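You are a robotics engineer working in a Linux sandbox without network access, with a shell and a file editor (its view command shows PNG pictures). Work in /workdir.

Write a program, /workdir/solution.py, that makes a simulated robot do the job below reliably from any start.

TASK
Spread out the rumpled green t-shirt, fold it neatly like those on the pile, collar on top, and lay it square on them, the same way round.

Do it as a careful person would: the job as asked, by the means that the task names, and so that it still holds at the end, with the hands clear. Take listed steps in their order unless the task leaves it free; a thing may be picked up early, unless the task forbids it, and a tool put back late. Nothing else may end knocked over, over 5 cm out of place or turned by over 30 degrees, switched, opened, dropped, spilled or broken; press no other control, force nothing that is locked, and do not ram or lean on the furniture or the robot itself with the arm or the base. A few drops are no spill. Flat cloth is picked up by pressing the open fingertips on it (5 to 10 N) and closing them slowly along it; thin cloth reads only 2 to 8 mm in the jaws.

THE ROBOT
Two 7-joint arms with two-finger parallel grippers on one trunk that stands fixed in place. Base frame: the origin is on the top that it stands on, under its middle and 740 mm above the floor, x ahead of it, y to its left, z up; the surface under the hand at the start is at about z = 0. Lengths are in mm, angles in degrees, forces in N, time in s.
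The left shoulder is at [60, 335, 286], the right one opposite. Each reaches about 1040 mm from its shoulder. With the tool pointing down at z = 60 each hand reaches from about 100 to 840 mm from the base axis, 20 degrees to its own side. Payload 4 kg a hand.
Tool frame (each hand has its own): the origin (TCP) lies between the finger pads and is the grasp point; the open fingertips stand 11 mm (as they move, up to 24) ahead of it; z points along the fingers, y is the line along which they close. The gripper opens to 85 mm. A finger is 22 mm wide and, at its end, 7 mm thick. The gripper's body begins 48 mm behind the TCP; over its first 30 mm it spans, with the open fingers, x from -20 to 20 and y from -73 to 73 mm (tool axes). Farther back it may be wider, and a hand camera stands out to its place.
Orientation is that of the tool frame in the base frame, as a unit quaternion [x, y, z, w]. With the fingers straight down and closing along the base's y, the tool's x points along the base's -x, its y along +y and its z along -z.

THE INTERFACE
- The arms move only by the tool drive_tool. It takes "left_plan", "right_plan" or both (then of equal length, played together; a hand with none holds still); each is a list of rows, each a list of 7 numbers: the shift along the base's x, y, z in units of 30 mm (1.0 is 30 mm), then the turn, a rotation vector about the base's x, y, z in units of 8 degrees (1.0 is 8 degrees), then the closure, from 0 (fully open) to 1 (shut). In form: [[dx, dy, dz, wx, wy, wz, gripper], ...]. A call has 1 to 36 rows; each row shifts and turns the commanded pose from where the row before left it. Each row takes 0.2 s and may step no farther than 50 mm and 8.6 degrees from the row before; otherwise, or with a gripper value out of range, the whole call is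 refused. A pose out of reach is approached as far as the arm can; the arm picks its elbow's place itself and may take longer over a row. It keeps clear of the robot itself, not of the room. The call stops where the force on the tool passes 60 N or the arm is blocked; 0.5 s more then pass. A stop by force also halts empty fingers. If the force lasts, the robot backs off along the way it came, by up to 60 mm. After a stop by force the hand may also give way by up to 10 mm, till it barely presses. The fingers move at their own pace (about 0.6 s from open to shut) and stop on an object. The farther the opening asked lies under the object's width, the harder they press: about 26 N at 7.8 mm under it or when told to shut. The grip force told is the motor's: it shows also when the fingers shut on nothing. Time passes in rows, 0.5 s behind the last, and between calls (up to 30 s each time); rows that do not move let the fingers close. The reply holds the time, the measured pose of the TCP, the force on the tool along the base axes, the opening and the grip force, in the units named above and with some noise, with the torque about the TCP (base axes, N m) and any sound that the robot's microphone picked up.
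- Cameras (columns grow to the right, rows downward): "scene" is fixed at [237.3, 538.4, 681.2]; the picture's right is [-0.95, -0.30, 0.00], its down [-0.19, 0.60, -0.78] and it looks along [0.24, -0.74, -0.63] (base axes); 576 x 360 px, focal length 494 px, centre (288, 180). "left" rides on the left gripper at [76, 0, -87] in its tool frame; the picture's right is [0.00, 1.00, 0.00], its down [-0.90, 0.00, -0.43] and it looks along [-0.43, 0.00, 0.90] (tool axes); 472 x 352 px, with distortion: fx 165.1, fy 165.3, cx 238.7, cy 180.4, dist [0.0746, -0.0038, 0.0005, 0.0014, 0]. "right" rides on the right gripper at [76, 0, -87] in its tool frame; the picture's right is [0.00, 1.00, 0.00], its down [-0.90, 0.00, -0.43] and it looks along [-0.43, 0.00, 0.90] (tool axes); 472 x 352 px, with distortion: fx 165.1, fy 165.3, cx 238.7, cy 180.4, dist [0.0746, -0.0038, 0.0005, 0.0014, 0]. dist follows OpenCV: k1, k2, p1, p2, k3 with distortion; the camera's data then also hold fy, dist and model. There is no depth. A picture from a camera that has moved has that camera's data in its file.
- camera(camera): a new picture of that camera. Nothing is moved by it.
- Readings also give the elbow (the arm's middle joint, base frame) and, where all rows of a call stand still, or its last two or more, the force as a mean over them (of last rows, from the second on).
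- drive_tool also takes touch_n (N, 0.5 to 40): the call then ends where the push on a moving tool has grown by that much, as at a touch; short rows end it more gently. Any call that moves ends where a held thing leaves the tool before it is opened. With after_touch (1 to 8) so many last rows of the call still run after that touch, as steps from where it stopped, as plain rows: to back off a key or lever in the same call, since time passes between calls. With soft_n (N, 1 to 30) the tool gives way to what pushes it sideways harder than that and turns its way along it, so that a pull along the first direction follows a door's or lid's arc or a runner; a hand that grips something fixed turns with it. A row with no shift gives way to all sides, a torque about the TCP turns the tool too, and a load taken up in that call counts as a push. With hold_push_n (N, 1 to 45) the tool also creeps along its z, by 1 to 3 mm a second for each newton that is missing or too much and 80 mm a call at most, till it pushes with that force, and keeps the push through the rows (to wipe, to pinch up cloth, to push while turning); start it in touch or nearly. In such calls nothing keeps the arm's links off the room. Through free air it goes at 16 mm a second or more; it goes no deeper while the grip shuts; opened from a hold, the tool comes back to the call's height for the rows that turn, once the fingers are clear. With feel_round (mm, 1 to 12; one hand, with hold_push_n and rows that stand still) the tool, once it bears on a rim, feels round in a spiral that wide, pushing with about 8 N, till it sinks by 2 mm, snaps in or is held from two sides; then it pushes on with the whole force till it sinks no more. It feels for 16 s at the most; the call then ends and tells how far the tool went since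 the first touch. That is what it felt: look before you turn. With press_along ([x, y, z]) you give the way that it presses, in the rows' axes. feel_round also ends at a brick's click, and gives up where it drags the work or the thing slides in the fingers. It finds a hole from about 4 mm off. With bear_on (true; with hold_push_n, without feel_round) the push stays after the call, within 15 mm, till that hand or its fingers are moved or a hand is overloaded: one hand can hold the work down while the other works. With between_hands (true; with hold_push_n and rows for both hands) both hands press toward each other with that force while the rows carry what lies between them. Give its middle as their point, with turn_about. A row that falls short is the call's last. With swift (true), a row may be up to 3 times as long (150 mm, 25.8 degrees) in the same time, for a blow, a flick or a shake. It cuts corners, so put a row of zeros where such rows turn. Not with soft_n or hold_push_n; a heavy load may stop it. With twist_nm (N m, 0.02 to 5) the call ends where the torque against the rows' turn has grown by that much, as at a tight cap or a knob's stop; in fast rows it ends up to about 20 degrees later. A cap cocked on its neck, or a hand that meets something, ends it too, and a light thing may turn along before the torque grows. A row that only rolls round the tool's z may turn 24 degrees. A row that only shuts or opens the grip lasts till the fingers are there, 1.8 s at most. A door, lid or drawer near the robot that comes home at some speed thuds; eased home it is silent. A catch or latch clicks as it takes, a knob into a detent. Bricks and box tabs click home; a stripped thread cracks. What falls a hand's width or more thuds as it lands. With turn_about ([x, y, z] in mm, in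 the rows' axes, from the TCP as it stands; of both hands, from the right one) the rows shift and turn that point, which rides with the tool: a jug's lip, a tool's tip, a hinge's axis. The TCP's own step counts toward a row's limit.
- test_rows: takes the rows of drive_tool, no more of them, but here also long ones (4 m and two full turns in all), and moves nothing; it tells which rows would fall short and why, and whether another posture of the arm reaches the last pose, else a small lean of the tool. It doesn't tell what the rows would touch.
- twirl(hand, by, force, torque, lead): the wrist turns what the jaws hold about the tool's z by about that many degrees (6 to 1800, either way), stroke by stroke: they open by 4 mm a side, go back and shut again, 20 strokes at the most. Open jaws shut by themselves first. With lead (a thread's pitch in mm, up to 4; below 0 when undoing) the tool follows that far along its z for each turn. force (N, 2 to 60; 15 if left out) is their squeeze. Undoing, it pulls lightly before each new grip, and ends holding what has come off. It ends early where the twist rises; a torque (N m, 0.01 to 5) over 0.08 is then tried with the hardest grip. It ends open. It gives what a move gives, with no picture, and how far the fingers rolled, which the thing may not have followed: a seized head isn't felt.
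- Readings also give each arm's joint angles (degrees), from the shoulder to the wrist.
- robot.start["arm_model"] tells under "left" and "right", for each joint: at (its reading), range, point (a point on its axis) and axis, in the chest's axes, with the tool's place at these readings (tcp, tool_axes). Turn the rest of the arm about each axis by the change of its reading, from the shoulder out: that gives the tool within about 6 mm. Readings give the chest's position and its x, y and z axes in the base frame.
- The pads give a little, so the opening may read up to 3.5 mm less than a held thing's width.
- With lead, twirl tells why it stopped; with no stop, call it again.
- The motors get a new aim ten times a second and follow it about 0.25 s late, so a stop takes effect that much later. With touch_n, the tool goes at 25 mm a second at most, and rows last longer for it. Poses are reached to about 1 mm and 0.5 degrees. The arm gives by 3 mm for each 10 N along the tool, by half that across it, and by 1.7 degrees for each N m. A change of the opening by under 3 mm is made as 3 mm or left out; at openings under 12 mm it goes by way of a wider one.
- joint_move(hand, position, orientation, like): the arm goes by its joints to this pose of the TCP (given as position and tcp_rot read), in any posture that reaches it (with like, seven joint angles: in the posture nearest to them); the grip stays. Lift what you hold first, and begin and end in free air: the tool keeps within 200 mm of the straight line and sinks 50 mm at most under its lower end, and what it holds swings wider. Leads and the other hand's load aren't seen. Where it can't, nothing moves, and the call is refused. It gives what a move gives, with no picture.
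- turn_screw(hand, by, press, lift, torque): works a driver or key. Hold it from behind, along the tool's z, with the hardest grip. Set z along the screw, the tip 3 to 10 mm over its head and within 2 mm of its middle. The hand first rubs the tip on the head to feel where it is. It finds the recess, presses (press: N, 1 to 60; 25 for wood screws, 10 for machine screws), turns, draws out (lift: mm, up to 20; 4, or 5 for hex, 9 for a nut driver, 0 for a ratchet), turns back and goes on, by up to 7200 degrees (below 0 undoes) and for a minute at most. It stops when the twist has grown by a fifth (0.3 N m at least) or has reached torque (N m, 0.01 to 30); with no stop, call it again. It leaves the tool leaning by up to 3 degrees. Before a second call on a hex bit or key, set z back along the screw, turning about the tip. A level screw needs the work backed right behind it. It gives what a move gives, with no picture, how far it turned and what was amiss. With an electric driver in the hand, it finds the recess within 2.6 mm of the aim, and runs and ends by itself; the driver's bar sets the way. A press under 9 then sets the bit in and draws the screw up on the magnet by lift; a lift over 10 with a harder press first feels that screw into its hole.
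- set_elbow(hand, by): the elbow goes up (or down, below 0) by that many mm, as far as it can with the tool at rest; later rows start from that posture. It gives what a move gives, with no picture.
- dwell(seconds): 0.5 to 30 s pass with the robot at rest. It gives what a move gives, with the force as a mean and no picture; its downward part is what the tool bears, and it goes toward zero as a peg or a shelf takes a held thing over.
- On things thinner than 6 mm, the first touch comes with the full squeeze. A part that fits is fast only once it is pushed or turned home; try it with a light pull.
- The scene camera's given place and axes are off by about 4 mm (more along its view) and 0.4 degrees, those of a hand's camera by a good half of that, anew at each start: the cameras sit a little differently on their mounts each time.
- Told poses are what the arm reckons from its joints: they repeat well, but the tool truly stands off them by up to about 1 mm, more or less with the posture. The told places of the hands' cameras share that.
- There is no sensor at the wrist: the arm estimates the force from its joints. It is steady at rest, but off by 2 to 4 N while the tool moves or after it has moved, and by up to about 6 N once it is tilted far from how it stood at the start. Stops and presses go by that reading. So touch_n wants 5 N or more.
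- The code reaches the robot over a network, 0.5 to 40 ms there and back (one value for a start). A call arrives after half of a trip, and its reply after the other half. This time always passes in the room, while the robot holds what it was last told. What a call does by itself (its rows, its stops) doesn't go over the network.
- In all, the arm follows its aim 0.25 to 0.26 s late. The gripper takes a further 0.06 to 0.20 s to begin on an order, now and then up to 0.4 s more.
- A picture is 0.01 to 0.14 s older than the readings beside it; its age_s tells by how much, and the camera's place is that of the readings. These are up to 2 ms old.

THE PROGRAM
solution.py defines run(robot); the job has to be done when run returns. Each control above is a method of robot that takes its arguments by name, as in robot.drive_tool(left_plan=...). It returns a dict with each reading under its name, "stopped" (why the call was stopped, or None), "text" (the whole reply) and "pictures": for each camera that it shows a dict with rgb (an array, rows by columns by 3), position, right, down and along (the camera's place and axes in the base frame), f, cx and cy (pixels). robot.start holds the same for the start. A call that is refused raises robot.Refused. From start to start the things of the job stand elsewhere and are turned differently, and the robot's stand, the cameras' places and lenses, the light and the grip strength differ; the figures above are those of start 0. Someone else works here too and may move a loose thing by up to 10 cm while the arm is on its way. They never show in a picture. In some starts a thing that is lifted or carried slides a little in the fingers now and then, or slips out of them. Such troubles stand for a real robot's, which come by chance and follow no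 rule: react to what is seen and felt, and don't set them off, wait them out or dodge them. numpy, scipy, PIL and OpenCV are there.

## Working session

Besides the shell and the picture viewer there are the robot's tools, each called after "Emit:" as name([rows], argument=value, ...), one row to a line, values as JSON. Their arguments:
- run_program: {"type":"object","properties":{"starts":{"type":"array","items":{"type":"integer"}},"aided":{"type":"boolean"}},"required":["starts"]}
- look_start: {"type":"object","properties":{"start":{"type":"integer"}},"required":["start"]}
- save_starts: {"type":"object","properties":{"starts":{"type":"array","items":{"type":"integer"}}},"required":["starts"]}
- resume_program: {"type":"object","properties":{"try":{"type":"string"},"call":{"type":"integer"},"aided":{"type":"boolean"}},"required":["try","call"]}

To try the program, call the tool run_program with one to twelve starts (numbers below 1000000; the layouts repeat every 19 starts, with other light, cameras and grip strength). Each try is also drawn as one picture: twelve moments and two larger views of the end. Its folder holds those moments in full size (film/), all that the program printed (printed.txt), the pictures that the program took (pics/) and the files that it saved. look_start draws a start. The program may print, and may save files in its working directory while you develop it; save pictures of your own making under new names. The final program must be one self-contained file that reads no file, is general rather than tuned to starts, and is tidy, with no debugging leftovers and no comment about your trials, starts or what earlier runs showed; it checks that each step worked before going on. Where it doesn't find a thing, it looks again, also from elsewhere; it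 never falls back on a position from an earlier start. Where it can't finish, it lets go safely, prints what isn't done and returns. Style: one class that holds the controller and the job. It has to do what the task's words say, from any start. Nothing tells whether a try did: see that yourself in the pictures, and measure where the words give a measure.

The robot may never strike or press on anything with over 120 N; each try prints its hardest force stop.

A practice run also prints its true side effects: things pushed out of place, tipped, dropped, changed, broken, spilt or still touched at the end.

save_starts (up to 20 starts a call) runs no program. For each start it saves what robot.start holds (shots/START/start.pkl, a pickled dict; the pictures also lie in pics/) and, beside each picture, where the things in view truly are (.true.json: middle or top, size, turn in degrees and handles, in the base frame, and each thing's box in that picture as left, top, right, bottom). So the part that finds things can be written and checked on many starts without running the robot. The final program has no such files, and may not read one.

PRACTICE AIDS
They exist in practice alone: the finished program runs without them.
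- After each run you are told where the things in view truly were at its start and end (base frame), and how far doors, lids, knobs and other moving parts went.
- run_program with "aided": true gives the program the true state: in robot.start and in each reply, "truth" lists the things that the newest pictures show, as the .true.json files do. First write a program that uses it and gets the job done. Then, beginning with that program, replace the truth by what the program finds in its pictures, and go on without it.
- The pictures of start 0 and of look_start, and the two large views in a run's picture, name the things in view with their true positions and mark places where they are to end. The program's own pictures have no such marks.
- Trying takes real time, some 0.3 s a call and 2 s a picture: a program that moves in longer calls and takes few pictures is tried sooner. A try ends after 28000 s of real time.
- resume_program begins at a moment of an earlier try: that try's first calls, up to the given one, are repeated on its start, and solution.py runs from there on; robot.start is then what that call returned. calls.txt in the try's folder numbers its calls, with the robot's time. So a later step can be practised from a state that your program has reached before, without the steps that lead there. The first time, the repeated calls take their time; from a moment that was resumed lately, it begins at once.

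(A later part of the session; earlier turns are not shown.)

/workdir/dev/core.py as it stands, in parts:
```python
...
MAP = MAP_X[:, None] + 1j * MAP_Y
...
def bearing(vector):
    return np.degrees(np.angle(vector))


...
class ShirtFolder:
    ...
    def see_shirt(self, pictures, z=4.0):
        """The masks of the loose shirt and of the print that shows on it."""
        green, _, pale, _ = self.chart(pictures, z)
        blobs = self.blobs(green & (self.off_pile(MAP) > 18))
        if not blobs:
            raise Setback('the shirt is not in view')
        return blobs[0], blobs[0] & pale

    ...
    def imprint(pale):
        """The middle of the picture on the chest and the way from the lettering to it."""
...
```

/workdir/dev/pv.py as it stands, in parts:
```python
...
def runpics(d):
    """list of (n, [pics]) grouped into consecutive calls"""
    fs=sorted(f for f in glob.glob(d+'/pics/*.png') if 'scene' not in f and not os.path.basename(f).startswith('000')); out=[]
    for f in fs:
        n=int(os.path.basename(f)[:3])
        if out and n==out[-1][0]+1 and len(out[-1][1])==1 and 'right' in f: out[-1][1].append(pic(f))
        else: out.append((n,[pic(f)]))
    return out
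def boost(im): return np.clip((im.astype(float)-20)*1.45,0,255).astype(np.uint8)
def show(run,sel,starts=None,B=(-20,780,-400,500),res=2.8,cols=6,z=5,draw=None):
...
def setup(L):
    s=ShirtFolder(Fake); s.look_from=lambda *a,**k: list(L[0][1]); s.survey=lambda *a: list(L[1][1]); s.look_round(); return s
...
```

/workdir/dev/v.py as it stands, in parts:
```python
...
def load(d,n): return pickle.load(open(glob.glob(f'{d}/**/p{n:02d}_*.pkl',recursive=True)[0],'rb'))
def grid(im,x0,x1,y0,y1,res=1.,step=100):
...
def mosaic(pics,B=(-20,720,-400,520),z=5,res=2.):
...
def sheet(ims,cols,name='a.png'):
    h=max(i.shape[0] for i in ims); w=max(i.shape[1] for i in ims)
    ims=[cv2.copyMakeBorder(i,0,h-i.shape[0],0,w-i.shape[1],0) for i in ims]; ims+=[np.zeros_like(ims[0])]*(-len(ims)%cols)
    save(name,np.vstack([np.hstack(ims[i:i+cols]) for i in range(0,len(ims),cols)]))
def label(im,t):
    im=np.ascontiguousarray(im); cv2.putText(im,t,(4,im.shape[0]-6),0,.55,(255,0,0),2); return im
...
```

```bash
cd /workdir && cat dev/dbg.py dev/exp_j.py dev/pv.py dev/fin.py; cat solution.py; ls; ls dev; nproc
```

```text
import sys; sys.path.insert(0,'/workdir/dev')
from core import *
from mo import claim
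import time
class Dev(ShirtFolder):
    def tr(s,tag,full=False):
        T=[t for t in (s.lasttruth or []) if t['name']=='green t-shirt']
        if T:
            t=T[0]; print(f"{tag} t{s.reading['t']:.0f} o{t.get('lies_open')} z{t.get('top_z'):.0f}|", np.array(t['corners'])[:,:2].astype(int).tolist() if full else '',end='')
    lasttruth=None; loud=False
    def photograph(s,hands=HANDS):
        out=[]
        for h in hands:
            r=s.robot.camera(camera=h); s.lasttruth=r.get('truth'); out.append(r['pictures'][h])
        return out
    def squeeze(s,grips,push):
        super().squeeze(grips,push); print(' p',*[s.reading[h+'_width'] for h in grips],end='')
    def follow(s,tracks):
        try:
            n=super().follow(tracks)
            for l in s.reading['text'].split('\n'):
                if 'short by' in l: print(' ['+l[0]+re.sub(r'.*row \d+: |at its end.*short by|degrees|the arm would meet the| mm and','',l)[:34],end='')
            if s.reading['stopped']: print(' [left]',end='')
            return n
        except Setback:
            print([l.replace('out of reach, approached as far as the arm can','')[:130] for l in s.reading['text'].split('\n') if 'short' in l]); raise
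    def stretch(s,most):
        a=abs(s.spot('left')-s.spot('right')); r=super().stretch(most); print(f" st{a:.0f}>{abs(s.spot('left')-s.spot('right')):.0f}",[s.reading[h+'_contact_force'][:2] for h in HANDS] if s.loud else '',end=''); return r
    def see(s,tag,y=55.,z=4.):
        m=s.see_shirt(s.survey(y),z); s.tr(' '+tag); return m
    def reset_shoulders(s):
        t=s.reading['t']; super().reset_shoulders()
        if s.reading['t']>t+.5: print(f" RS{s.reading['t']-t:.0f}",end='')
def guard(s,f):
    import traceback,warnings; warnings.simplefilter('ignore')
    try: f()
    except Setback as e: print('SETBACK',str(e)[:90],s.reading['t'],[s.reading[h+'_width'] for h in HANDS]); s.photograph()
    except Exception as e: print('ERR',repr(e)[:100],traceback.extract_tb(e.__traceback__)[-1].name)


class Dry(Dev):
    def move(s,*way,step=45): pass
    def squeeze(s,hands,push): pass
    def holds(s,h,least=0): return True
    def reset_shoulders(s): pass
    def stretch(s,most): return 999
    def feasible(s,way):
        T=s.tracks(way,2000,100)
        try: t=s.robot.test_rows(**s.plans(T))['text']
        except Exception as e: t='REF '+str(e)
        if 'every row' in t and 'short' not in t: print('ok',[int(w[5]) for w in way[1].values()],end='; '); return True
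        r=re.search(r'(\w+) hand would fall short.*?\(row (\d+): ([^;]*)',t)
        print('BAD',(r[1][0]+str(int(r[2])-len(T[r[1]])+1)+r[3].replace('the arm would meet the','').replace('at its end (1 is at the shoulder)','')[:14]+str(T[r[1]][int(r[2])][:6].astype(int).tolist()).replace(' ','')) if r else t[:100],end=' ')
        return False

def resumed(robot,d):
    from pv import runpics,setup
    o=setup(runpics('/workdir/runs/'+d)); s=Dev(robot); s.wall,s.pile,s.pile_size=o.wall,o.pile,o.pile_size; return s
def frame(s,tag):
    m,p=s.see(tag,s.lane()[0].imag+10); c,a=s.imprint(p); f=(c+221*a,a); print(f'f{f[0]:.0f} {bearing(a):.0f}',end=''); return m,f
def anchor(s,hand,spot,yaw,push=8,width=50):
    d=s.pose(hand,spot,40,yaw,0,True,width); s.move({hand:d+[0,0,80,0,0,0,0]},{hand:d})
    s.drive(**{hand+'_plan':[[0]*6+[1-width/85]]*3},hold_push_n=push,press_along=[0,0,-1],bear_on=True); s.take_over(hand)
def wipe(s,hand,a,b,yaw,push=5,width=50,wish=0):
    d=s.pose(hand,a,45,yaw,wish,True,width); s.move({hand:d+[0,0,80,0,0,0,0]},{hand:d}); n=int(abs(b-a)/12)+1; g=1-width/85
    r=s.drive(**{hand+'_plan':[[0]*6+[g]]*3+[[*pairs((b-a)/n/30).tolist(),0,0,0,0,g]]*n},hold_push_n=push,press_along=[0,0,-1]); print(' w',r,s.reading[hand+'_position'],s.reading[hand+'_contact_force'],end=''); s.take_over(hand)
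    s.move({hand:s.altered(z=130)})
import sys; sys.path.insert(0,'/workdir/dev')
from dbg import *
def run(robot):
    v=claim('j'); s=Dev(robot); print('v',v,end=' ')
    def job():
        m=s.see_shirt(s.look_round())[0]
        tw=[(0,-100,-70,-35,-20),(0,-110,-100,-30,0),(0,-90,-40,-40,-60),(0,-45,-45,-45,-110)][v] if v<4 else (0,-45,-45,-45,-25)
        s.twist={'left':tw,'right':(0,)*5}; s.flap_own=[-86+165j,-78+165j][v%2]
        s.relay(m); m,f=frame(s,'lay'); s.swing_out(m,f,1); m,f=frame(s,'slv'); P=lambda z:f[0]+f[1]*z
        own=(MAP[m]-f[0])/f[1]
        if 4<=v<8:
            e=own.real[abs(own.imag-115)<6].max(); print(f' e{e:.0f}',end='')
            s.wipe('left',P(e-16+110j),P(e+38+131j),[3,6][v//2%2]); m,f=frame(s,'wipe')
        if v>=8:
            G={}
            for h,sd in SIDE.items():
                lat=[270,300][v%2]; e=own.real[abs(own.imag-sd*lat)<6].max(); g=complex(e-44,sd*lat); G[h]=(P(g),f[1]*complex(-.4,sd*.9),g)
            s.twist={'left':(0,)*5,'right':(0,)*5}; s.taut=[1.02,1.05][v//2%2]; s.hang_and_lay(G); m,f=frame(s,'lay2')
        ex=[5,15,25][v%3]
        s.fold_under(f,1,extra=ex); m,f=frame(s,'L')
        s.fold_under(f,-1,extra=ex); m,f=frame(s,'R')
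        s.stack(f,width=[40,50,60][v//4]); s.look_from({'left':400+300j}); s.look_from({'right':complex(425,s.pile[0].imag)}); s.tr('end',True)
    guard(s,job)
import sys; sys.path.insert(0,'/workdir/dev')
from core import *
import glob, pickle, json, time, os
from v import sheet, label, ortho, mosaic, grid
class Fake:
    start=pickle.load(open('/workdir/shots/0/start.pkl','rb'))
def pic(f):
    j=json.load(open(f[:-4]+'.json')); p={k:(np.array(v) if isinstance(v,list) else v) for k,v in j.items()}
    p['rgb']=cv2.imread(f)[...,::-1].copy(); return p
def px(z,B,res): return (int(round((B[3]-z.imag)/res)),int(round((B[1]-z.real)/res)))
def dots(im,pts,B,res,col,r=1):
    for z in np.atleast_1d(pts): cv2.circle(im,px(z,B,res),r,col,-1)
def runpics(d):
    """list of (n, [pics]) grouped into consecutive calls"""
    fs=sorted(f for f in glob.glob(d+'/pics/*.png') if 'scene' not in f and not os.path.basename(f).startswith('000')); out=[]
    for f in fs:
        n=int(os.path.basename(f)[:3])
        if out and n==out[-1][0]+1 and len(out[-1][1])==1 and 'right' in f: out[-1][1].append(pic(f))
        else: out.append((n,[pic(f)]))
    return out
def boost(im): return np.clip((im.astype(float)-20)*1.45,0,255).astype(np.uint8)
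def show(run,sel,starts=None,B=(-20,780,-400,500),res=2.8,cols=6,z=5,draw=None):
    ims=[]
    for d in sorted(glob.glob(f'/workdir/runs/{run}_start*'),key=lambda d:int(d.split('start')[1])):
        st=int(d.split('start')[1])
        if starts and st not in starts: continue
        L=runpics(d)
        for i in sel:
            if -len(L)<=i<len(L):
                im=grid(boost(mosaic(L[i][1],B,z=z,res=res)),*B,res,200)
                if draw: draw(im,d,L,i,B,res)
                ims.append(label(im,f's{st} #{i}'))
    sheet(ims,cols)
def setup(L):
    s=ShirtFolder(Fake); s.look_from=lambda *a,**k: list(L[0][1]); s.survey=lambda *a: list(L[1][1]); s.look_round(); return s
def tru(st):
    return [t for t in json.load(open(f'/workdir/shots/{st%19}/pics/000_scene.true.json'))['things'] if 'neck' in t][0]
from pv import *
import sys
def endpic(d):
    L=runpics(d); return [q for l in L[-2:] for q in l[1]][-1]
def endview(d,r=1.15,z=48):
    p=endpic(d); st=int(d.split('start')[1]); T=[t for t in json.load(open(f'/workdir/shots/{st%19}/pics/000_scene.true.json'))['things'] if t['name'].startswith('folded') and t['centre'][2]>20]
    x,y=T[0]['centre'][:2] if T else (395,p['position'][1]-76); B=(x-220,x+220,y-200,y+200); im=boost(mosaic([p],B,z=z,res=r))
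    cv2.polylines(im,[np.array([px(complex(x,y)+heading(1)*q,B,r) for q in (186+143j,186-143j,-186-143j,-186+143j)])],True,(255,0,0),1); return im
if __name__=='__main__':
    ds=[d for a in sys.argv[1:] for d in sorted(glob.glob(f'/workdir/runs/{a}*'),key=lambda d:int(d.split('start')[1]))]
    sheet([label(endview(d),d.split('/')[-1].replace('_start',' s')) for d in ds],min(len(ds),5))
import sys; sys.path.insert(0,'/workdir/dev')
from dbg import *
def run(robot):
    s=resumed(robot,'031_start2'); f=(740+2j,heading(-2.3)); v=claim('k')
    kw=[dict(width=70,across=116),dict(width=55,across=85),dict(width=70,across=85,push=14)][v]; print(kw)
    def job():
        s.stack(f,**kw); s.look_from({'right':complex(425,s.pile[0].imag)}); s.tr('end',True)
    guard(s,job)
dev
pics
runs
shots
solution.py
start0
__pycache__
a.png
core.py
core_031.py
core_Q1.py
core_T.py
dbg.py
ends.py
ex.py
exp_f.py
exp_j.py
fin.py
lib.py
mo.py
ov0.png
ov1.png
ov2.png
ov3.png
pv.py
sf.py
t.py
v.py
2
```

```bash
cd /workdir/dev && cat v.py sf.py mo.py | head -120; ls ../runs | tail -20; python -c "
from pv import *
show('031',[1,2,3,4,5],starts=[1,2],B=(-20,780,-400,500),res=2.8,cols=5)"
```

```text
import sys; sys.path.insert(0,'/workdir/dev')
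from lib import *
import glob
def load(d,n): return pickle.load(open(glob.glob(f'{d}/**/p{n:02d}_*.pkl',recursive=True)[0],'rb'))
def grid(im,x0,x1,y0,y1,res=1.,step=100):
    im=im.copy()
    for x in range(int(np.ceil(x0/step))*step,int(x1)+1,step):
        r=int((x1-x)/res); cv2.line(im,(0,r),(8,r),(255,255,0),1); cv2.putText(im,str(x),(10,r+4),0,.4,(255,255,0),1)
        for y in range(int(np.ceil(y0/step))*step,int(y1)+1,step):
            cv2.circle(im,(int((y1-y)/res),r),1,(255,255,0),-1)
    for y in range(int(np.ceil(y0/step))*step,int(y1)+1,step):
        c=int((y1-y)/res); cv2.line(im,(c,0),(c,8),(255,255,0),1); cv2.putText(im,str(y),(c-12,20),0,.4,(255,255,0),1)
    return im
def save(name,im): cv2.imwrite('/workdir/dev/'+name,im[...,::-1])
def mosaic(pics,B=(-20,720,-400,520),z=5,res=2.):
    x0,x1,y0,y1=B; X,Y=np.meshgrid(np.arange(x1,x0,-res),np.arange(y1,y0,-res),indexing='ij'); P=np.stack([X,Y,np.full_like(X,z,dtype=float)],-1)
    best=np.full(X.shape,-1e9); out=np.zeros(X.shape+(3,),np.uint8)
    for p in pics:
        u,v=project(p,P); im=ortho(p,*B,z,res)
        m=np.ones((352,472),np.uint8); cv2.fillPoly(m,[np.array([[0,275],[128,238],[168,202],[188,202],[188,235],[170,285],[200,290],[285,290],[312,285],[294,235],[294,200],[314,200],[354,238],[472,275],[472,352],[0,352]])],0)
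        ok=cv2.remap(m,u.astype(np.float32),v.astype(np.float32),cv2.INTER_NEAREST)>0
        sc=np.where(ok,-np.linalg.norm(P[...,:2]-p['position'][:2],axis=-1),-1e9); sel=sc>best; out[sel]=im[sel]; best[sel]=sc[sel]
    return out
def looks(d):
    fs=sorted(glob.glob(d+'/p*_left*.pkl')); out=[]
    for f in fs:
        n=int(f.split('/')[-1][1:3]); g=glob.glob(f'{d}/p{n+1:02d}_right*.pkl')
        if g: out.append([pickle.load(open(x,'rb'))['pic'] for x in (f,g[0])])
    return out
def sheet(ims,cols,name='a.png'):
    h=max(i.shape[0] for i in ims); w=max(i.shape[1] for i in ims)
    ims=[cv2.copyMakeBorder(i,0,h-i.shape[0],0,w-i.shape[1],0) for i in ims]; ims+=[np.zeros_like(ims[0])]*(-len(ims)%cols)
    save(name,np.vstack([np.hstack(ims[i:i+cols]) for i in range(0,len(ims),cols)]))
def label(im,t):
    im=np.ascontiguousarray(im); cv2.putText(im,t,(4,im.shape[0]-6),0,.55,(255,0,0),2); return im
def allsheet(run,cols=4,res=2.3,B=(-20,720,-400,520)):
    ims=[]
    for d in sorted(glob.glob(f'/workdir/runs/{run}_*'),key=lambda d:open(d+'/printed.txt').read()[:12]):
        v=open(d+'/printed.txt').read().split('\n')[0][-10:]
        for i,ps in enumerate(looks(d)): ims.append(label(grid(mosaic(ps,B,res=res),*B,res,200),f'{v} #{i}'))
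    sheet(ims,cols)
from pv import *
def own_view(pics,frame,res=1.0,R=(-480,60,-400,400),z=6):
    o,a=frame
    U=np.arange(R[1],R[0],-res)[:,None]+1j*np.arange(R[3],R[2],-res)
    P=o+a*U; out=np.zeros(U.shape+(3,),np.uint8); near=np.full(U.shape,1e9)
    for p in pics:
        u,v=ShirtFolder.pixels(p,P,z); im=cv2.remap(p['rgb'],u,v,cv2.INTER_CUBIC); d=abs(P-complex(*p['position'][:2])); d[u<0]=1e9
        b=d<near; out[b]=im[b]; near[b]=d[b]
    out=np.clip((out.astype(float)-30)*1.8,0,255).astype(np.uint8)
    f=lambda q:(int((R[3]-q.imag)/res),int((R[1]-q.real)/res))
    for x in range(-700,100,100):
        for y in range(-400,401,100): cv2.circle(out,f(complex(x,y)),2,(255,255,0),-1)
    for O in (OUTLINE,OUTLINE.conj()): cv2.polylines(out,[np.array([f(q) for q in O])],False,(255,0,0),1)
    return out,f
if __name__=='__main__':
    ims=[]
    for st in (1,16):
        L=runpics(f'/workdir/runs/021_start{st}'); s=setup(L); m,_=s.see_shirt(L[1][1]); sc,fr=s.fit_shirt(s.border(m),np.arange(0,360,5))
        im,f=own_view(L[1][1],fr,0.85); a,d=-5+56j,unit(-293+109j)
        Rf=a+d*np.conj((OUTLINE[2:8]-a)/d); cv2.polylines(im,[np.array([f(q) for q in Rf])],False,(0,0,255),1); ims.append(im); print(fr[0],bearing(fr[1]))
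    sheet(ims,2)
import numpy as np, cv2, pickle, time, os
from scipy.spatial.transform import Rotation as Rot
from lib import project, ortho, shirt, tr, rumple_frame, which
DOWN=Rot.from_quat([0,1,0,0]); HANDS=('left','right'); SIDE={'left':1,'right':-1}
def unit(a): a=np.radians(a); return np.array([np.cos(a),np.sin(a)])
def az(v): return np.degrees(np.arctan2(v[1],v[0]))
def attitude(lean,yaw): return Rot.from_rotvec([-lean[1],lean[0],0],degrees=True)*Rot.from_euler('z',yaw,degrees=True)*DOWN
def claim(tag):
    os.makedirs('/tmp/claims',exist_ok=True)
    for i in range(99):
        try: os.close(os.open(f'/tmp/claims/{tag}_{i}',os.O_CREAT|os.O_EXCL)); return i
        except FileExistsError: pass
class Mo:
    def __init__(s,robot,wall=695.):
        s.r=robot; s.last=robot.start; s.n=0; s.wall=wall; s.log=[]; s.q={}; s.t0=time.time()
        for h in HANDS:
            s.q[h]=np.array([0,0,0,0,0,0,robot.start[h+'_width'] if robot.start[h+'_width']>10 else 0.]); s.q[h][5]=0; s.sync(h,True)
    def sync(s,h,first=False):
        R=Rot.from_quat(s.last[h+'_tcp_rot']); up=-R.apply([0,0,1]); t=np.degrees(np.arccos(np.clip(up[2],-1,1)))
        lean=t*up[:2]/max(np.linalg.norm(up[:2]),1e-9); yaw=az(-(attitude(lean,0)*DOWN.inv()).inv().apply(R.apply([1,0,0]))[:2])
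        ref=s.q[h][5]
        if first: ref=az(np.array(s.last[h+'_position'][:2])-[60,335*SIDE[h]])+SIDE[h]*(165-s.last[h+'_joint angles'][6])
        s.q[h][:6]=[*s.last[h+'_position'],*lean,yaw+360*round((ref-yaw)/360)]
    def stance(s,h,p,axis=None,bias=(0,0)):
        g=np.arange(-85,86,2.5)
        L=np.stack(np.meshgrid(g,g),-1).reshape(-1,2) if axis is None else g[abs(g)<=50,None]*unit(axis)
        t=np.linalg.norm(L,axis=1)+1e-9; up=np.c_[L/t[:,None]*np.sin(np.radians(t))[:,None],np.cos(np.radians(t))]
        W=np.asarray(p,float)+310*up; v=W-[60,335*SIDE[h],286]; d=np.linalg.norm(v,axis=1); e=v/d[:,None]
        n=np.array([0,0,1])-e*e[:,2:]; n/=np.linalg.norm(n,axis=1)[:,None]+1e-9
        a=(420**2-314**2+d*d)/(2*d); E=e*a[:,None]+n*np.sqrt(np.maximum(420**2-a*a,0))[:,None]
        bend=np.degrees(np.arccos(np.clip(np.sum((E-v)*up,1)/np.linalg.norm(E-v,axis=1),-1,1)))
        pen=np.maximum(0,285-np.linalg.norm(v[:,:2],axis=1))+np.maximum(0,d-685)+5*np.maximum(0,bend-103)+2*np.maximum(0,W[:,0]+95-s.wall)+5*np.maximum(0,t-85)
        return L[np.argmin(np.linalg.norm(L-bias,axis=1)+2*pen)]
    def best_yaw(s,h,p,pleat,shift=0):
        mid=az(np.asarray(p[:2])-[60,335*SIDE[h]])+SIDE[h]*165+shift
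        return pleat+180*round((mid-pleat)/180)
    def pose(s,h,p,yaw=None,w=None,lean=None,axis=None,bias=(0,0)):
        if lean is None: lean=s.stance(h,p,axis,bias)
        return np.array([*p,*lean,np.nan if yaw is None else yaw,np.nan if w is None else w],float)
    def drive(s,**k):
        t0=s.last['t']; r=s.r.drive_tool(**k); s.last=r; s.log.append(round(r['t']-t0,1))
        if r['stopped']: print('STOP',r['stopped'][:100])
        return r
    def move(s,*way,step=45.,turn=8.,**k):
        """way: dicts hand->7-vector (nan = keep)"""
        hs=[h for h in HANDS if any(h in w for w in way)]; seq={h:[s.q[h].copy()] for h in hs}
        for w in way:
            tgt={h:np.where(np.isnan(w[h]),seq[h][-1],w[h]) if h in w else seq[h][-1] for h in hs}; n=1
            for h in hs:
                d=tgt[h]-seq[h][-1]; n=max(n,np.linalg.norm(d[:3])/w.get('step',step),np.linalg.norm(d[3:5])/turn+abs(d[5])/turn if np.linalg.norm(d[3:5])>1e-6 else abs(d[5])/(22 if not k.get('swift') else 24))
            n=int(np.ceil(n-1e-6))
            for h in hs: a=seq[h][-1]; seq[h]+=[a+(tgt[h]-a)*(j+1)/n for j in range(n)]
        N=len(seq[hs[0]])-1
        for a in range(0,N,36):
            b=min(N,a+36); plan={}
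            for h in hs:
                plan[h+'_plan']=[[float(x) for x in (*(v[:3]-u[:3])/30,*(attitude(v[3:5],v[5])*attitude(u[3:5],u[5]).inv()).as_rotvec(degrees=True)/8,np.clip(1-v[6]/85,0,1))] for u,v in zip(seq[h][a:b],seq[h][a+1:b+1])]
            r=s.drive(**plan,**k); bad=bool(r['stopped'])
029_start6
029_start7
029_start9
030_start18
031_start0
031_start1
031_start12
031_start16
031_start18
031_start2
031_start3
031_start4
031_start5
031_start6
031_start7
031_start9
032_start2
033_start2
034_start2
035_start2
```

View /workdir/dev/a.png

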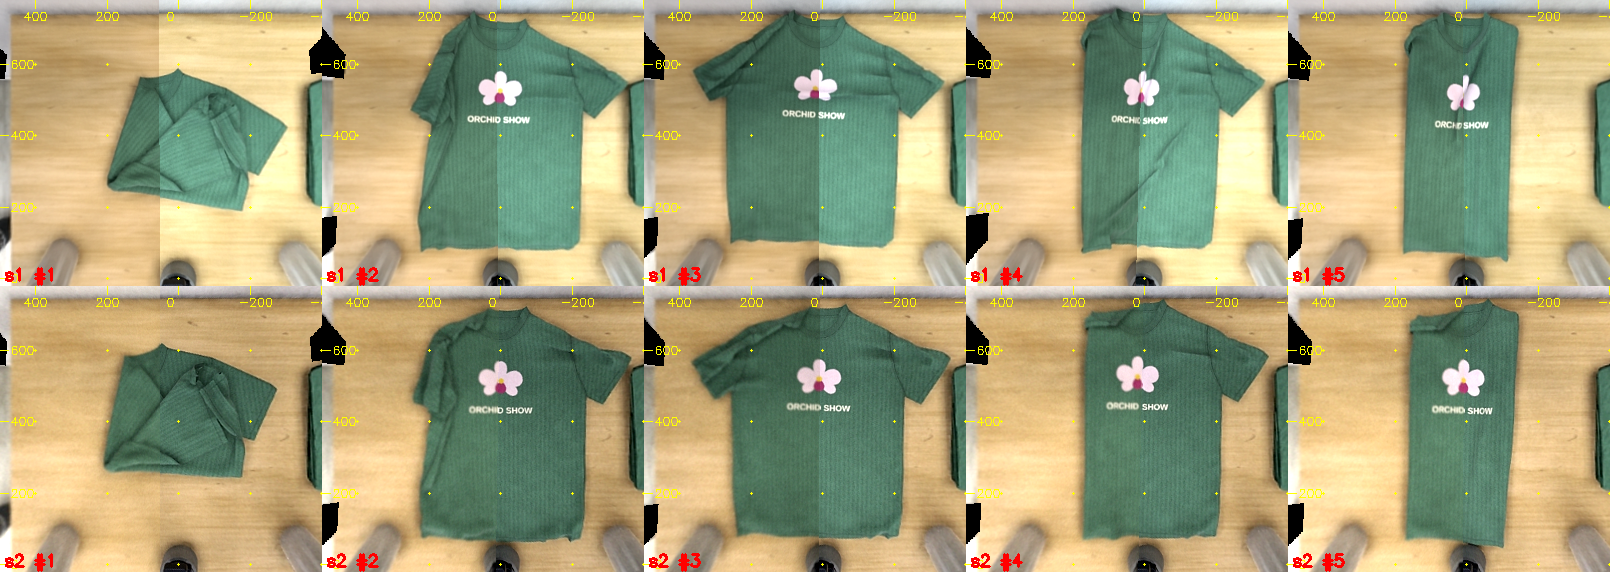

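```bash
cd /workdir && python -c "
import json
d=json.load(open('shots/0/pics/000_scene.true.json'))
for t in d['things']: print(json.dumps(t)[:700])
print([k for k in d])"; ls runs/034_start2; cat runs/034_start2/printed.txt; for i in 0 1 2 3 4 5 6 7 9 12 16 18; do echo s$i $(cat runs/031_start$i/printed.txt | cut -c1-620); done
```

```text
{"name": "green t-shirt", "centre": [368.0, 57.0, 9.0], "corners": [[376.0, 293.0, 30.0], [155.0, -22.0, 12.0], [314.0, -234.0, 2.0], [612.0, 88.0, 8.0]], "top_z": 62.0, "own_corners": [[257.0, -39.0, 10.0], [419.0, -54.0, 38.0], [339.0, -225.0, 1.0], [268.0, 67.0, 7.0]], "lies_open": 0.39, "neck": [598.0, 60.0, 2.0], "box": [160, 205, 439, 360]}
{"name": "folded green t-shirt", "centre": [345.0, -491.0, 29.0], "size": [286.0, 372.0, 20.0], "yaw": -89.0, "tilt": 0, "foot_top_z": [20.0, 39.0], "box": [297, 90, 454, 173]}
{"name": "folded green t-shirt", "centre": [363.0, -498.0, 9.0], "size": [286.0, 372.0, 20.0], "yaw": -91.0, "tilt": 0, "foot_top_z": [-4.0, 22.0], "box": [295, 107, 442, 180]}
['time_s', 'things']
calls.txt
film
film.png
pics
printed.txt
solution.py
{'width': 55, 'across': 85}
 p 4.5 6.7end t156 o0.32 z77| [[524, -334], [211, -347], [207, -645], [524, -654]]s0 v 11 p 7.5 8.2 st272>468 lay t45 o0.82 z38| f694+9j 0 p 6.5 slv t68 o0.89 z38| f700+25j -1 p 7.5 7.5 st600>631 lay2 t97 o0.72 z31| SETBACK the print does not show 96.9 [85.3, 85.3]
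s1 v 3 p 7.6 7.6 st273>466 lay t50 o0.82 z33| f752-2j -1 p 2.8 slv t67 o0.9 z28| f762+12j -3 p 7.6 7.2 st568>606 [r other arm; short by 15.0 3.0 ) L t93 o0.73 z37| f750+4j -2 p 7.2 2.4 st557>596 R t121 o0.57 z35| f737+6j -1 p 7.2 7.6end t159 o0.38 z72| [[539, -333], [207, -334], [218, -633], [499, -708]]
s2 v 0 p 3.2 6.7 st283>464 lay t49 o0.84 z35| f739-3j -1 p 2.4 slv t69 o0.92 z32| f746+2j -3 p 6.7 6.4 st553>589 L t97 o0.73 z37| f751+14j -2 p 6.7 2.9 st557>596 R t127 o0.55 z36| f740+2j -2 p 6.7 5.6end t162 o0.36 z79| [[513, -310], [209, -351], [219, -649], [518, -697]]
s3 v 1 p 2.7 3.2 st270>461 lay t46 o0.77 z41| f685-14j -2 p 3.2 slv t63 o0.85 z40| f688-2j -2 p 1.9 4.3 st494>532 L t87 o0.7 z47| f676+27j 2 p 3.5 2.7 st482>521 R t109 o0.56 z42| f674-0j -2 p 2.4 7.3end t146 o0.41 z71| [[431, -300], [149, -391], [172, -684], [473, -735]]
s4 v 9 RS8 p 7.6 7.6 st281>464 lay t54 o0.83 z38| f752+49j -1 p 3.2 slv t82 o0.89 z29| f783+106j -2 p 8.1 8.1 st582>613 lay2 t115 o0.7 z62| SETBACK the print does not show 115.2 [85.1, 84.9]
s5 v 6 p 6.8 5.2 st275>463 lay t46 o0.86 z32| f736+8j 3 p 7.6 slv t70 o0.91 z31| f737+13j 2 e-59 wipe t86 o0.92 z29| f758+27j 2 p 7.6 7.6 st565>604 L t117 o0.74 z29| f744+22j 3 p 8.0 7.6 st551>588 R t147 o0.57 z28| f744+20j 3 p 7.6 8.0end t177 o0.35 z76| [[538, -386], [194, -381], [211, -694], [540, -685]]
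s6 v 10 p 7.1 7.6 st273>464 lay t49 o0.83 z37| f733-11j -1 p 6.0 slv t70 o0.89 z26| f748+0j -4 p 4.4 5.5 st537>567 lay2 t101 o0.74 z33| SETBACK the print does not show 100.9 [85.1, 85.1]
s7 v 4 p 5.9 6.4 st284>466 lay t46 o0.86 z36| f749+26j 1 p 4.8 slv t70 o0.92 z28| f754+40j 0 e-68 wipe t84 o0.94 z32| f754+40j 0 p 2.9 5.5 st562>599 [r other arm; short by 4.0 1.0 ) [r other arm; short by 24.0 4.0 ) L t112 o0.76 z38| f747+70j 5 p 3.5 3.5 st552>590 R t136 o0.57 z38| f747+48j 4 p 7.3 8.4end t171 o0.36 z77| [[529, -337], [210, -336], [211, -646], [528, -663]]
s9 v 8 RS8 p 3.1 8.1 st282>465 [rjoint 6 29.0 8.0 ) [rjoint 6 26.0 7.0 ) [rjoint 6 9.0 3.0 ) lay t58 o0.83 z28| f748+57j 1 p 3.1 slv t76 o0.9 z26| f758+71j -1 p 3.9 7.5 st521>551 lay2 t110 o0.78 z46| f741+41j 0 p 0.0 7.3 p 0.0 p 0.0SETBACK the fingers get no cloth 147.0 [58.5, 7.3]
s12 v 5 p 5.5 3.1 st269>464 lay t45 o0.87 z42| f746-3j -2 p 6.0 slv t68 o0.95 z30| f750-0j -4 e-19 wipe t82 o0.95 z30| f750-1j -4 p 4.3 5.3 st556>593 [r other arm; short by 12.0 2.0 ) L t112 o0.75 z34| f759+40j -0 p 5.5 3.1 st566>603 R t140 o0.58 z31| f745+2j -3 p 7.7 7.9end t175 o0.37 z71| [[504, -312], [204, -341], [213, -647], [509, -696]]
s16 v 7 p 6.0 8.0 st272>464 lay t47 o0.8 z40| f701+22j 2 p 5.3 slv t69 o0.87 z29| f719+49j -1 e-62[] SETBACK stopped in row 3 (left hand): the arm was blocked (hand on something outside); the command 80.0 [59.2, 85.2]
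s18 v 2 p 8.2 7.1 st284>466 lay t45 o0.82 z36| f757+26j 0 p 6.1 slv t76 o0.9 z24| f770+58j -0 p 0.0 7.5 p 0.0 p 2.0 st577>615 [l other arm; short by 10.0 1.0 ) [r other arm; short by 15.0 2.0 )['left hand : row 1 (row 1: the arm would meet the other arm; short by 32.0 mm and 5.0 degrees)', 'right hand : row 1 (row 1: the arm would meet the other arm; short by 30.0 mm and 4.0 degrees)'] SETBACK stopped in row 1 (left hand): the arm was blocked (hand on something outside); the command 115.2 [2.0, 4.1]
```

```bash
cd /workdir/dev && python -c "
from pv import *
show('031',[2,3],B=(380,780,-60,460),res=1.65,cols=6)"
```

```text
(no output)
```

View /workdir/dev/a.png

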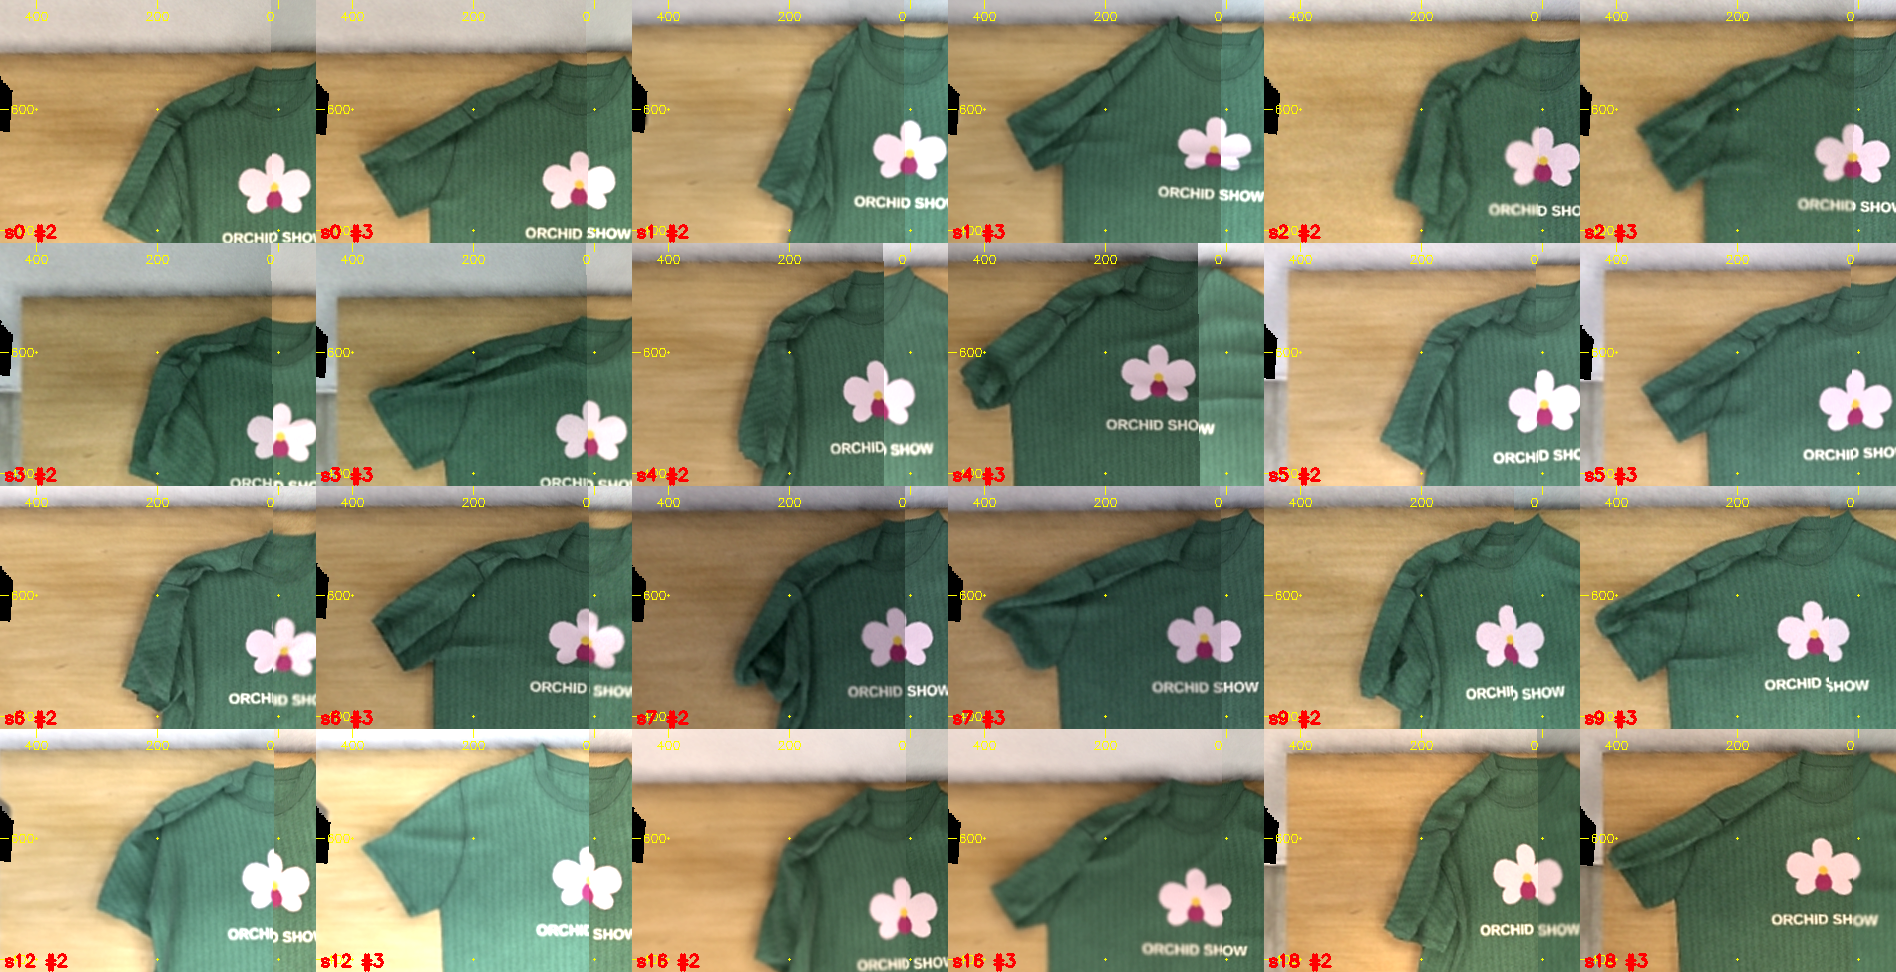

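```bash
cd /workdir/dev && for d in ../runs/021_start* ../runs/029_start*; do echo $(basename $d) $(cat $d/printed.txt | cut -c1-170); done; grep -n "tw" ../runs/029_start1/solution.py | cut -c1-260; grep -n "tw" ../runs/021_start1/solution.py | cut -c1-200; python -c "
from pv import *
ims=[];B=(380,780,-60,460)
for r,ii in (('021',[2]),('029',[2])):
  for d in sorted(glob.glob(f'/workdir/runs/{r}_start*'),key=lambda d:int(d.split('start')[1])):
    L=runpics(d)
    for i in ii:
      if i<len(L): ims.append(label(grid(boost(mosaic(L[i][1],B,z=5,res=1.65)),*B,1.65,200),d.split('/')[-1].replace('_start',' s')))
sheet(ims,6)"
```

```text
021_start0 v 7 p 3.1 3.1 st141>259 lay t41 o0.66 z48| f701+15j 0SETBACK stopped in row 8 (right hand): the held thing left the tool; the commanded pose is now the 49.3 [10.5, 9.5]
021_start1 v 5 p 3.6 0.8 p 3.6 st286>429 lay t54 o0.84 z46| f747+2j -3 p 3.2 0.0 p 0.8 p 0.0SETBACK the fingers get no cloth 81.9 [3.2, 58.4]
021_start12 v 9 p 4.1 2.9 st284>431 lay t44 o0.81 z42| f731-17j -5 p 2.9 0.0 p 1.7SETBACK the right hand has lost the cloth 76.2 [2.4, 0.0]
021_start16 v 11 p 3.6 2.0 st287>432 lay t43 o0.74 z48| f695+13j -1 p 4.8 0.0 p 0.0 p 0.0SETBACK the fingers get no cloth 68.3 [4.8, 58.5]
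021_start18 v 0 p 3.1 2.4 st142>264 lay t42 o0.58 z45| f746+3j -2 p 6.5 0.0 p 0.0 p 0.0SETBACK the fingers get no cloth 74.0 [6.5, 58.5]
021_start2 v 3 p 4.5 3.2 st291>431 lay t45 o0.8 z37| f749-5j -4 p 0.0 0.0 p 0.0 0.0 p 0.0 0.0SETBACK the fingers get no cloth 64.1 [58.4, 57.9]
021_start3 v 1 p 3.5 1.9 st138>261 lay t43 o0.63 z42| f701+10j -4 p 7.3 0.0 p 0.0 p 0.0SETBACK the fingers get no cloth 68.4 [7.3, 58.3]
021_start4 v 10 RS8 p 3.7 2.3 st142>262 lay t54 o0.56 z46| f757+40j -6 p 0.0 0.0 p 0.0 0.0 p 0.0 0.0SETBACK the fingers get no cloth 74.1 [58.0, 58.0]
021_start5 v 6 p 3.2 2.0 st139>262 lay t42 o0.59 z49| f725+19j 12 p 3.2 4.8 L t67 o0.42 z66| f745-8j 6 p 0.0 0.0 p 0.0 0.0 p 0.0 0.0SETBACK the fingers get no cloth 86.5 [58.4, 58.
021_start6 v 8 p 3.2 3.2 st134>263 lay t45 o0.66 z47| f739-0j -3 p 4.8 0.0 p 0.0 p 0.0SETBACK the fingers get no cloth 64.9 [4.8, 57.5]
021_start7 v 4 p 3.5 6.8[] SETBACK stopped in row 4 (right hand): the held thing left the tool; the commanded pose is now the 20.6 [3.3, 0.0]
021_start9 v 2 RS8 p 2.3 2.3 st138>262 lay t53 o0.67 z50| f684+110j 29SETBACK the arms cannot follow the route 53.0 [85.3, 85.3]
029_start0 v 1 p 3.1 4.4 st282>454 lay t45 o0.76 z49| f683+14j 1 tip (-259+259j) p 3.7 slv t62 o0.83 z35| f680+38j 3
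029_start1 v 4 p 3.2 3.6 st268>473 lay t48 o0.84 z29| f734+3j -2 tip (-273+226j) p 3.2 slv t66 o0.91 z29| f736+16j -3
029_start12 v 11 p 3.6 7.2 st265>485 lay t46 o0.85 z30| f750+5j -2 tip (-281+155j) p 3.1 slv t64 o0.83 z36| f798+95j -4
029_start16 v 5 p 3.2 6.8 st267>473 lay t45 o0.8 z49| f692-7j -0 tip (-270+166j) p 2.0 slv t67 o0.86 z33| f716+31j -4
029_start18 v 6 p 3.7 0.0 p 0.0 p 0.0SETBACK the fingers get no cloth 27.9 [3.7, 70.0]
029_start2 v 8 SETBACK stopped in row 10 (right hand): the force on the tool passed its limit at 60 N (the readin 15.5 [2.9, 4.8]
029_start3 v 2 p 3.5 4.9 st280>450 lay t50 o0.76 z35| f697+7j -3 tip (-300+95j) p 8.9 slv t73 o0.81 z40| f744+126j -1
029_start4 v 9 RS9 p 4.4 4.8 st275>484 lay t53 o0.83 z46| f728+24j 0 tip (-276+217j) p 2.3 slv t76 o0.86 z46| f743+31j -3
029_start5 v 0 p 3.6 4.8 st279>453 lay t42 o0.86 z28| f737+0j 0 tip (-257+255j) p 3.2 slv t59 o0.91 z29| f736+1j 0
029_start6 v 10 p 3.7 4.8 st262>487 lay t50 o0.85 z31| f730-18j -3 tip (-275+215j) p 3.9 slv t70 o0.9 z27| f758+34j -4
029_start7 v 3 p 3.5 4.4 st273>475 lay t46 o0.86 z32| f732+10j -0 tip (-256+248j) p 0.0 p 2.4 slv t82 o0.91 z23| f732+11j -0
029_start9 v 7 RS8 p 3.1 5.2 st288>463 [rjoint 6 29.0 8.0 ) [rjoint 6 21.0 5.0 ) [rjoint 6 20.0 5.0 ) [rjoint 6 28.0 7.0 ) lay t59 o0.8 z60| f676+29j 9 tip (-181+277j) p 0.0 p
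7:        s.twist={'left':[-35,-60,-90][v%3],'right':0}; s.taut=[1.04,1.07][v//6]
6:    s.tries=tr; s.twist={'left':tl,'right':trr}
```

View /workdir/dev/a.png

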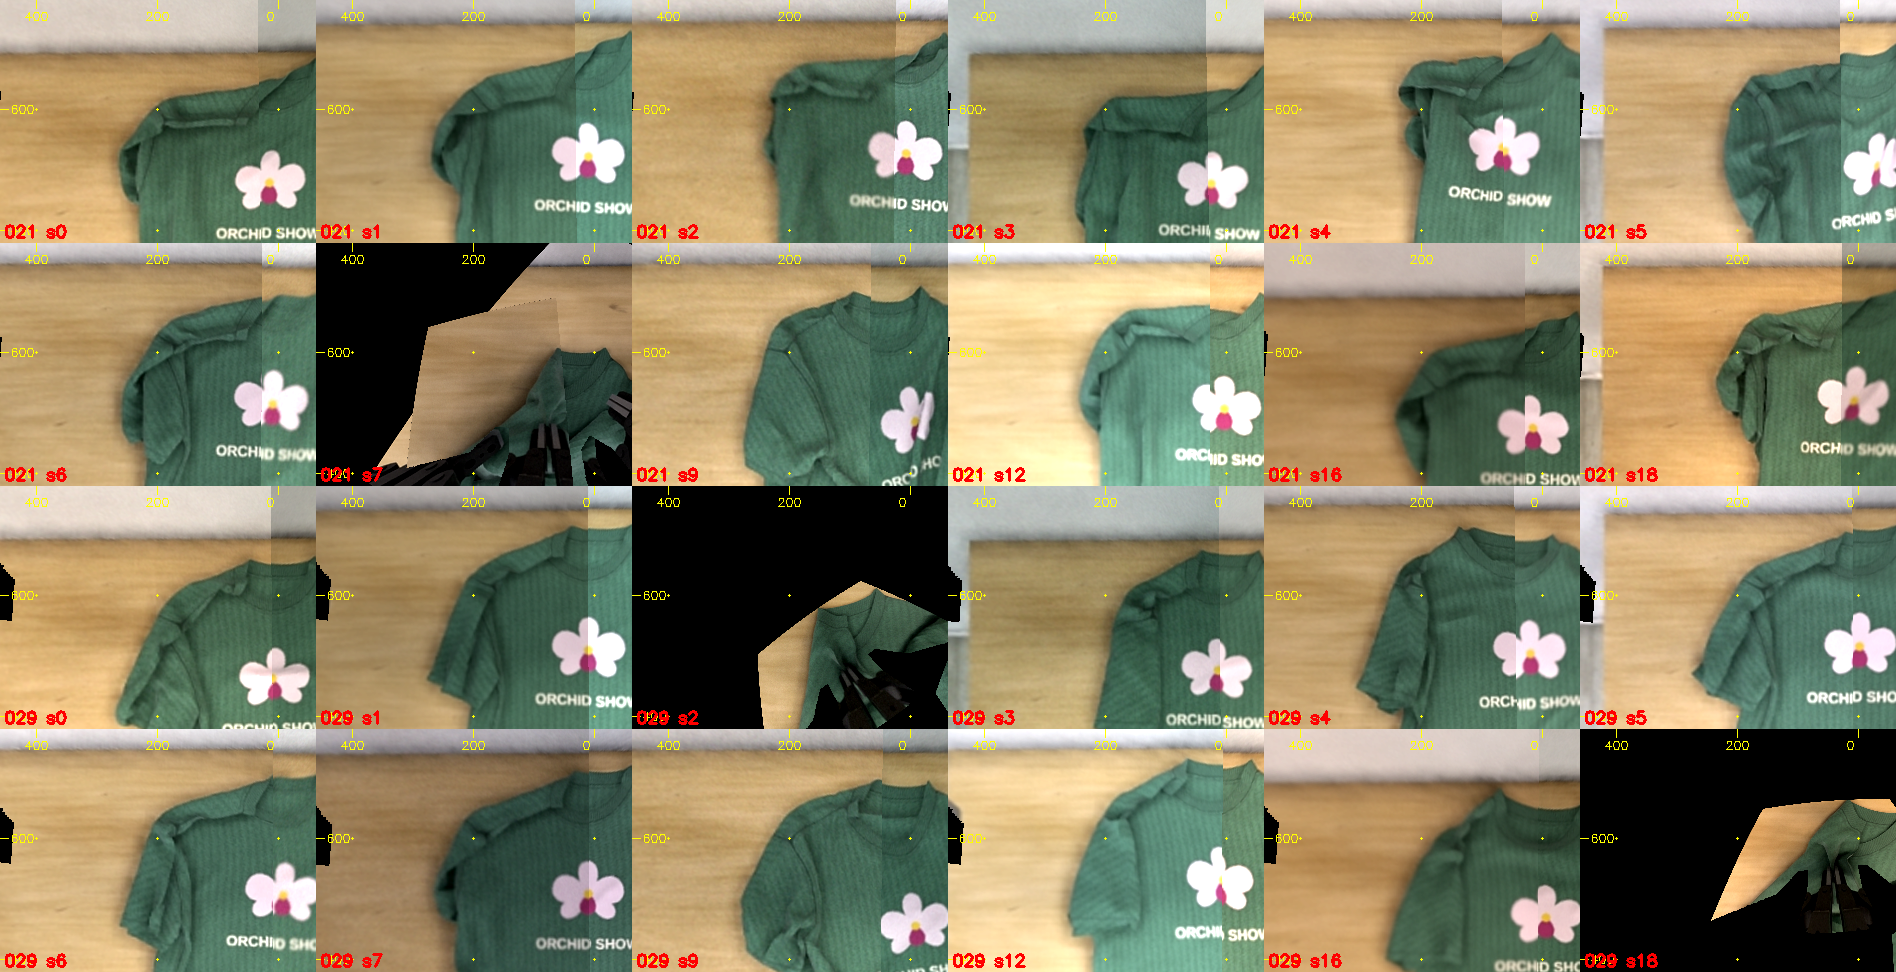

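```bash
cd /workdir/dev && cat > t.py <<'E'
from pv import *
for st in (1,2,3,5,7,12,18):
    L=runpics(f'/workdir/runs/031_start{st}'); s=setup(L); n={5:1,7:1,12:1}.get(st,0)
    for i,t in zip((3+n,4+n,5+n),'OLR'):
        if i>=len(L) or (st==18 and t!='O'): continue
        m,p=s.see_shirt(L[i][1]); c,a=s.imprint(p); own=(MAP[m]-c)/a-221
        tx=((MAP[p]-c)/a); tx=tx[tx.real<-62].mean()
        E=[own.imag[abs(own.real-l)<5] for l in (-95,-200,-366,-480,-590)]
        print(st,t,f'a{bearing(a):.0f} tx{tx:.0f} top{own.real.max():.0f} hem{own.real.min():.0f}',[int(e.max()) for e in E],[int(-e.min()) for e in E],int(m.sum()*4/1000))
E
python t.py
```

```text
1 O a-3 tx-80+0j top-13 hem-667 [183, 338, 238, 232, 220] [192, 352, 238, 240, 238] 303
1 L a-2 tx-84+3j top5 hem-679 [169, 160, 158, 157, 151] [211, 338, 219, 217, 210] 248
1 R a-1 tx-84+5j top11 hem-682 [164, 156, 157, 158, 158] [141, 135, 132, 131, 129] 192
2 O a-3 tx-84+6j top-17 hem-670 [215, 351, 234, 227, 218] [212, 342, 240, 245, 246] 312
2 L a-2 tx-85+6j top-7 hem-681 [146, 147, 140, 136, 136] [239, 340, 238, 239, 239] 252
2 R a-2 tx-85+5j top5 hem-685 [150, 150, 143, 139, 140] [147, 144, 142, 137, 133] 185
3 O a-2 tx-84-3j top-29 hem-658 [222, 355, 224, 200, 189] [167, 335, 238, 238, 236] 290
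3 L a2 tx-84+3j top-12 hem-656 [143, 151, 154, 161, 190] [194, 343, 219, 213, 206] 238
3 R a-2 tx-85-3j top6 hem-679 [153, 156, 150, 148, 171] [146, 151, 150, 149, 148] 190
5 O a2 tx-86+4j top-14 hem-679 [217, 332, 235, 234, 234] [224, 358, 231, 230, 228] 315
5 L a3 tx-83+8j top-1 hem-678 [159, 150, 154, 152, 150] [235, 340, 219, 218, 212] 253
5 R a3 tx-86+6j top4 hem-696 [161, 151, 157, 156, 155] [149, 144, 139, 134, 131] 196
7 O a0 tx-85+3j top-13 hem-675 [238, 348, 233, 226, 218] [235, 351, 246, 247, 243] 321
7 L a5 tx-86+3j top-1 hem-684 [150, 150, 154, 156, 157] [242, 354, 236, 231, 222] 261
7 R a4 tx-87+4j top9 hem-693 [160, 157, 160, 157, 158] [146, 143, 144, 143, 141] 199
12 O a-4 tx-84-2j top0 hem-691 [264, 362, 227, 216, 199] [217, 332, 247, 256, 251] 323
12 L a-0 tx-90-0j top3 hem-707 [131, 133, 135, 141, 139] [230, 344, 240, 246, 232] 256
12 R a-3 tx-86-3j top7 hem-699 [150, 145, 142, 144, 144] [140, 138, 140, 143, 142] 194
18 O a-0 tx-83-2j top-24 hem-684 [177, 352, 233, 227, 214] [190, 351, 244, 249, 249] 310
```

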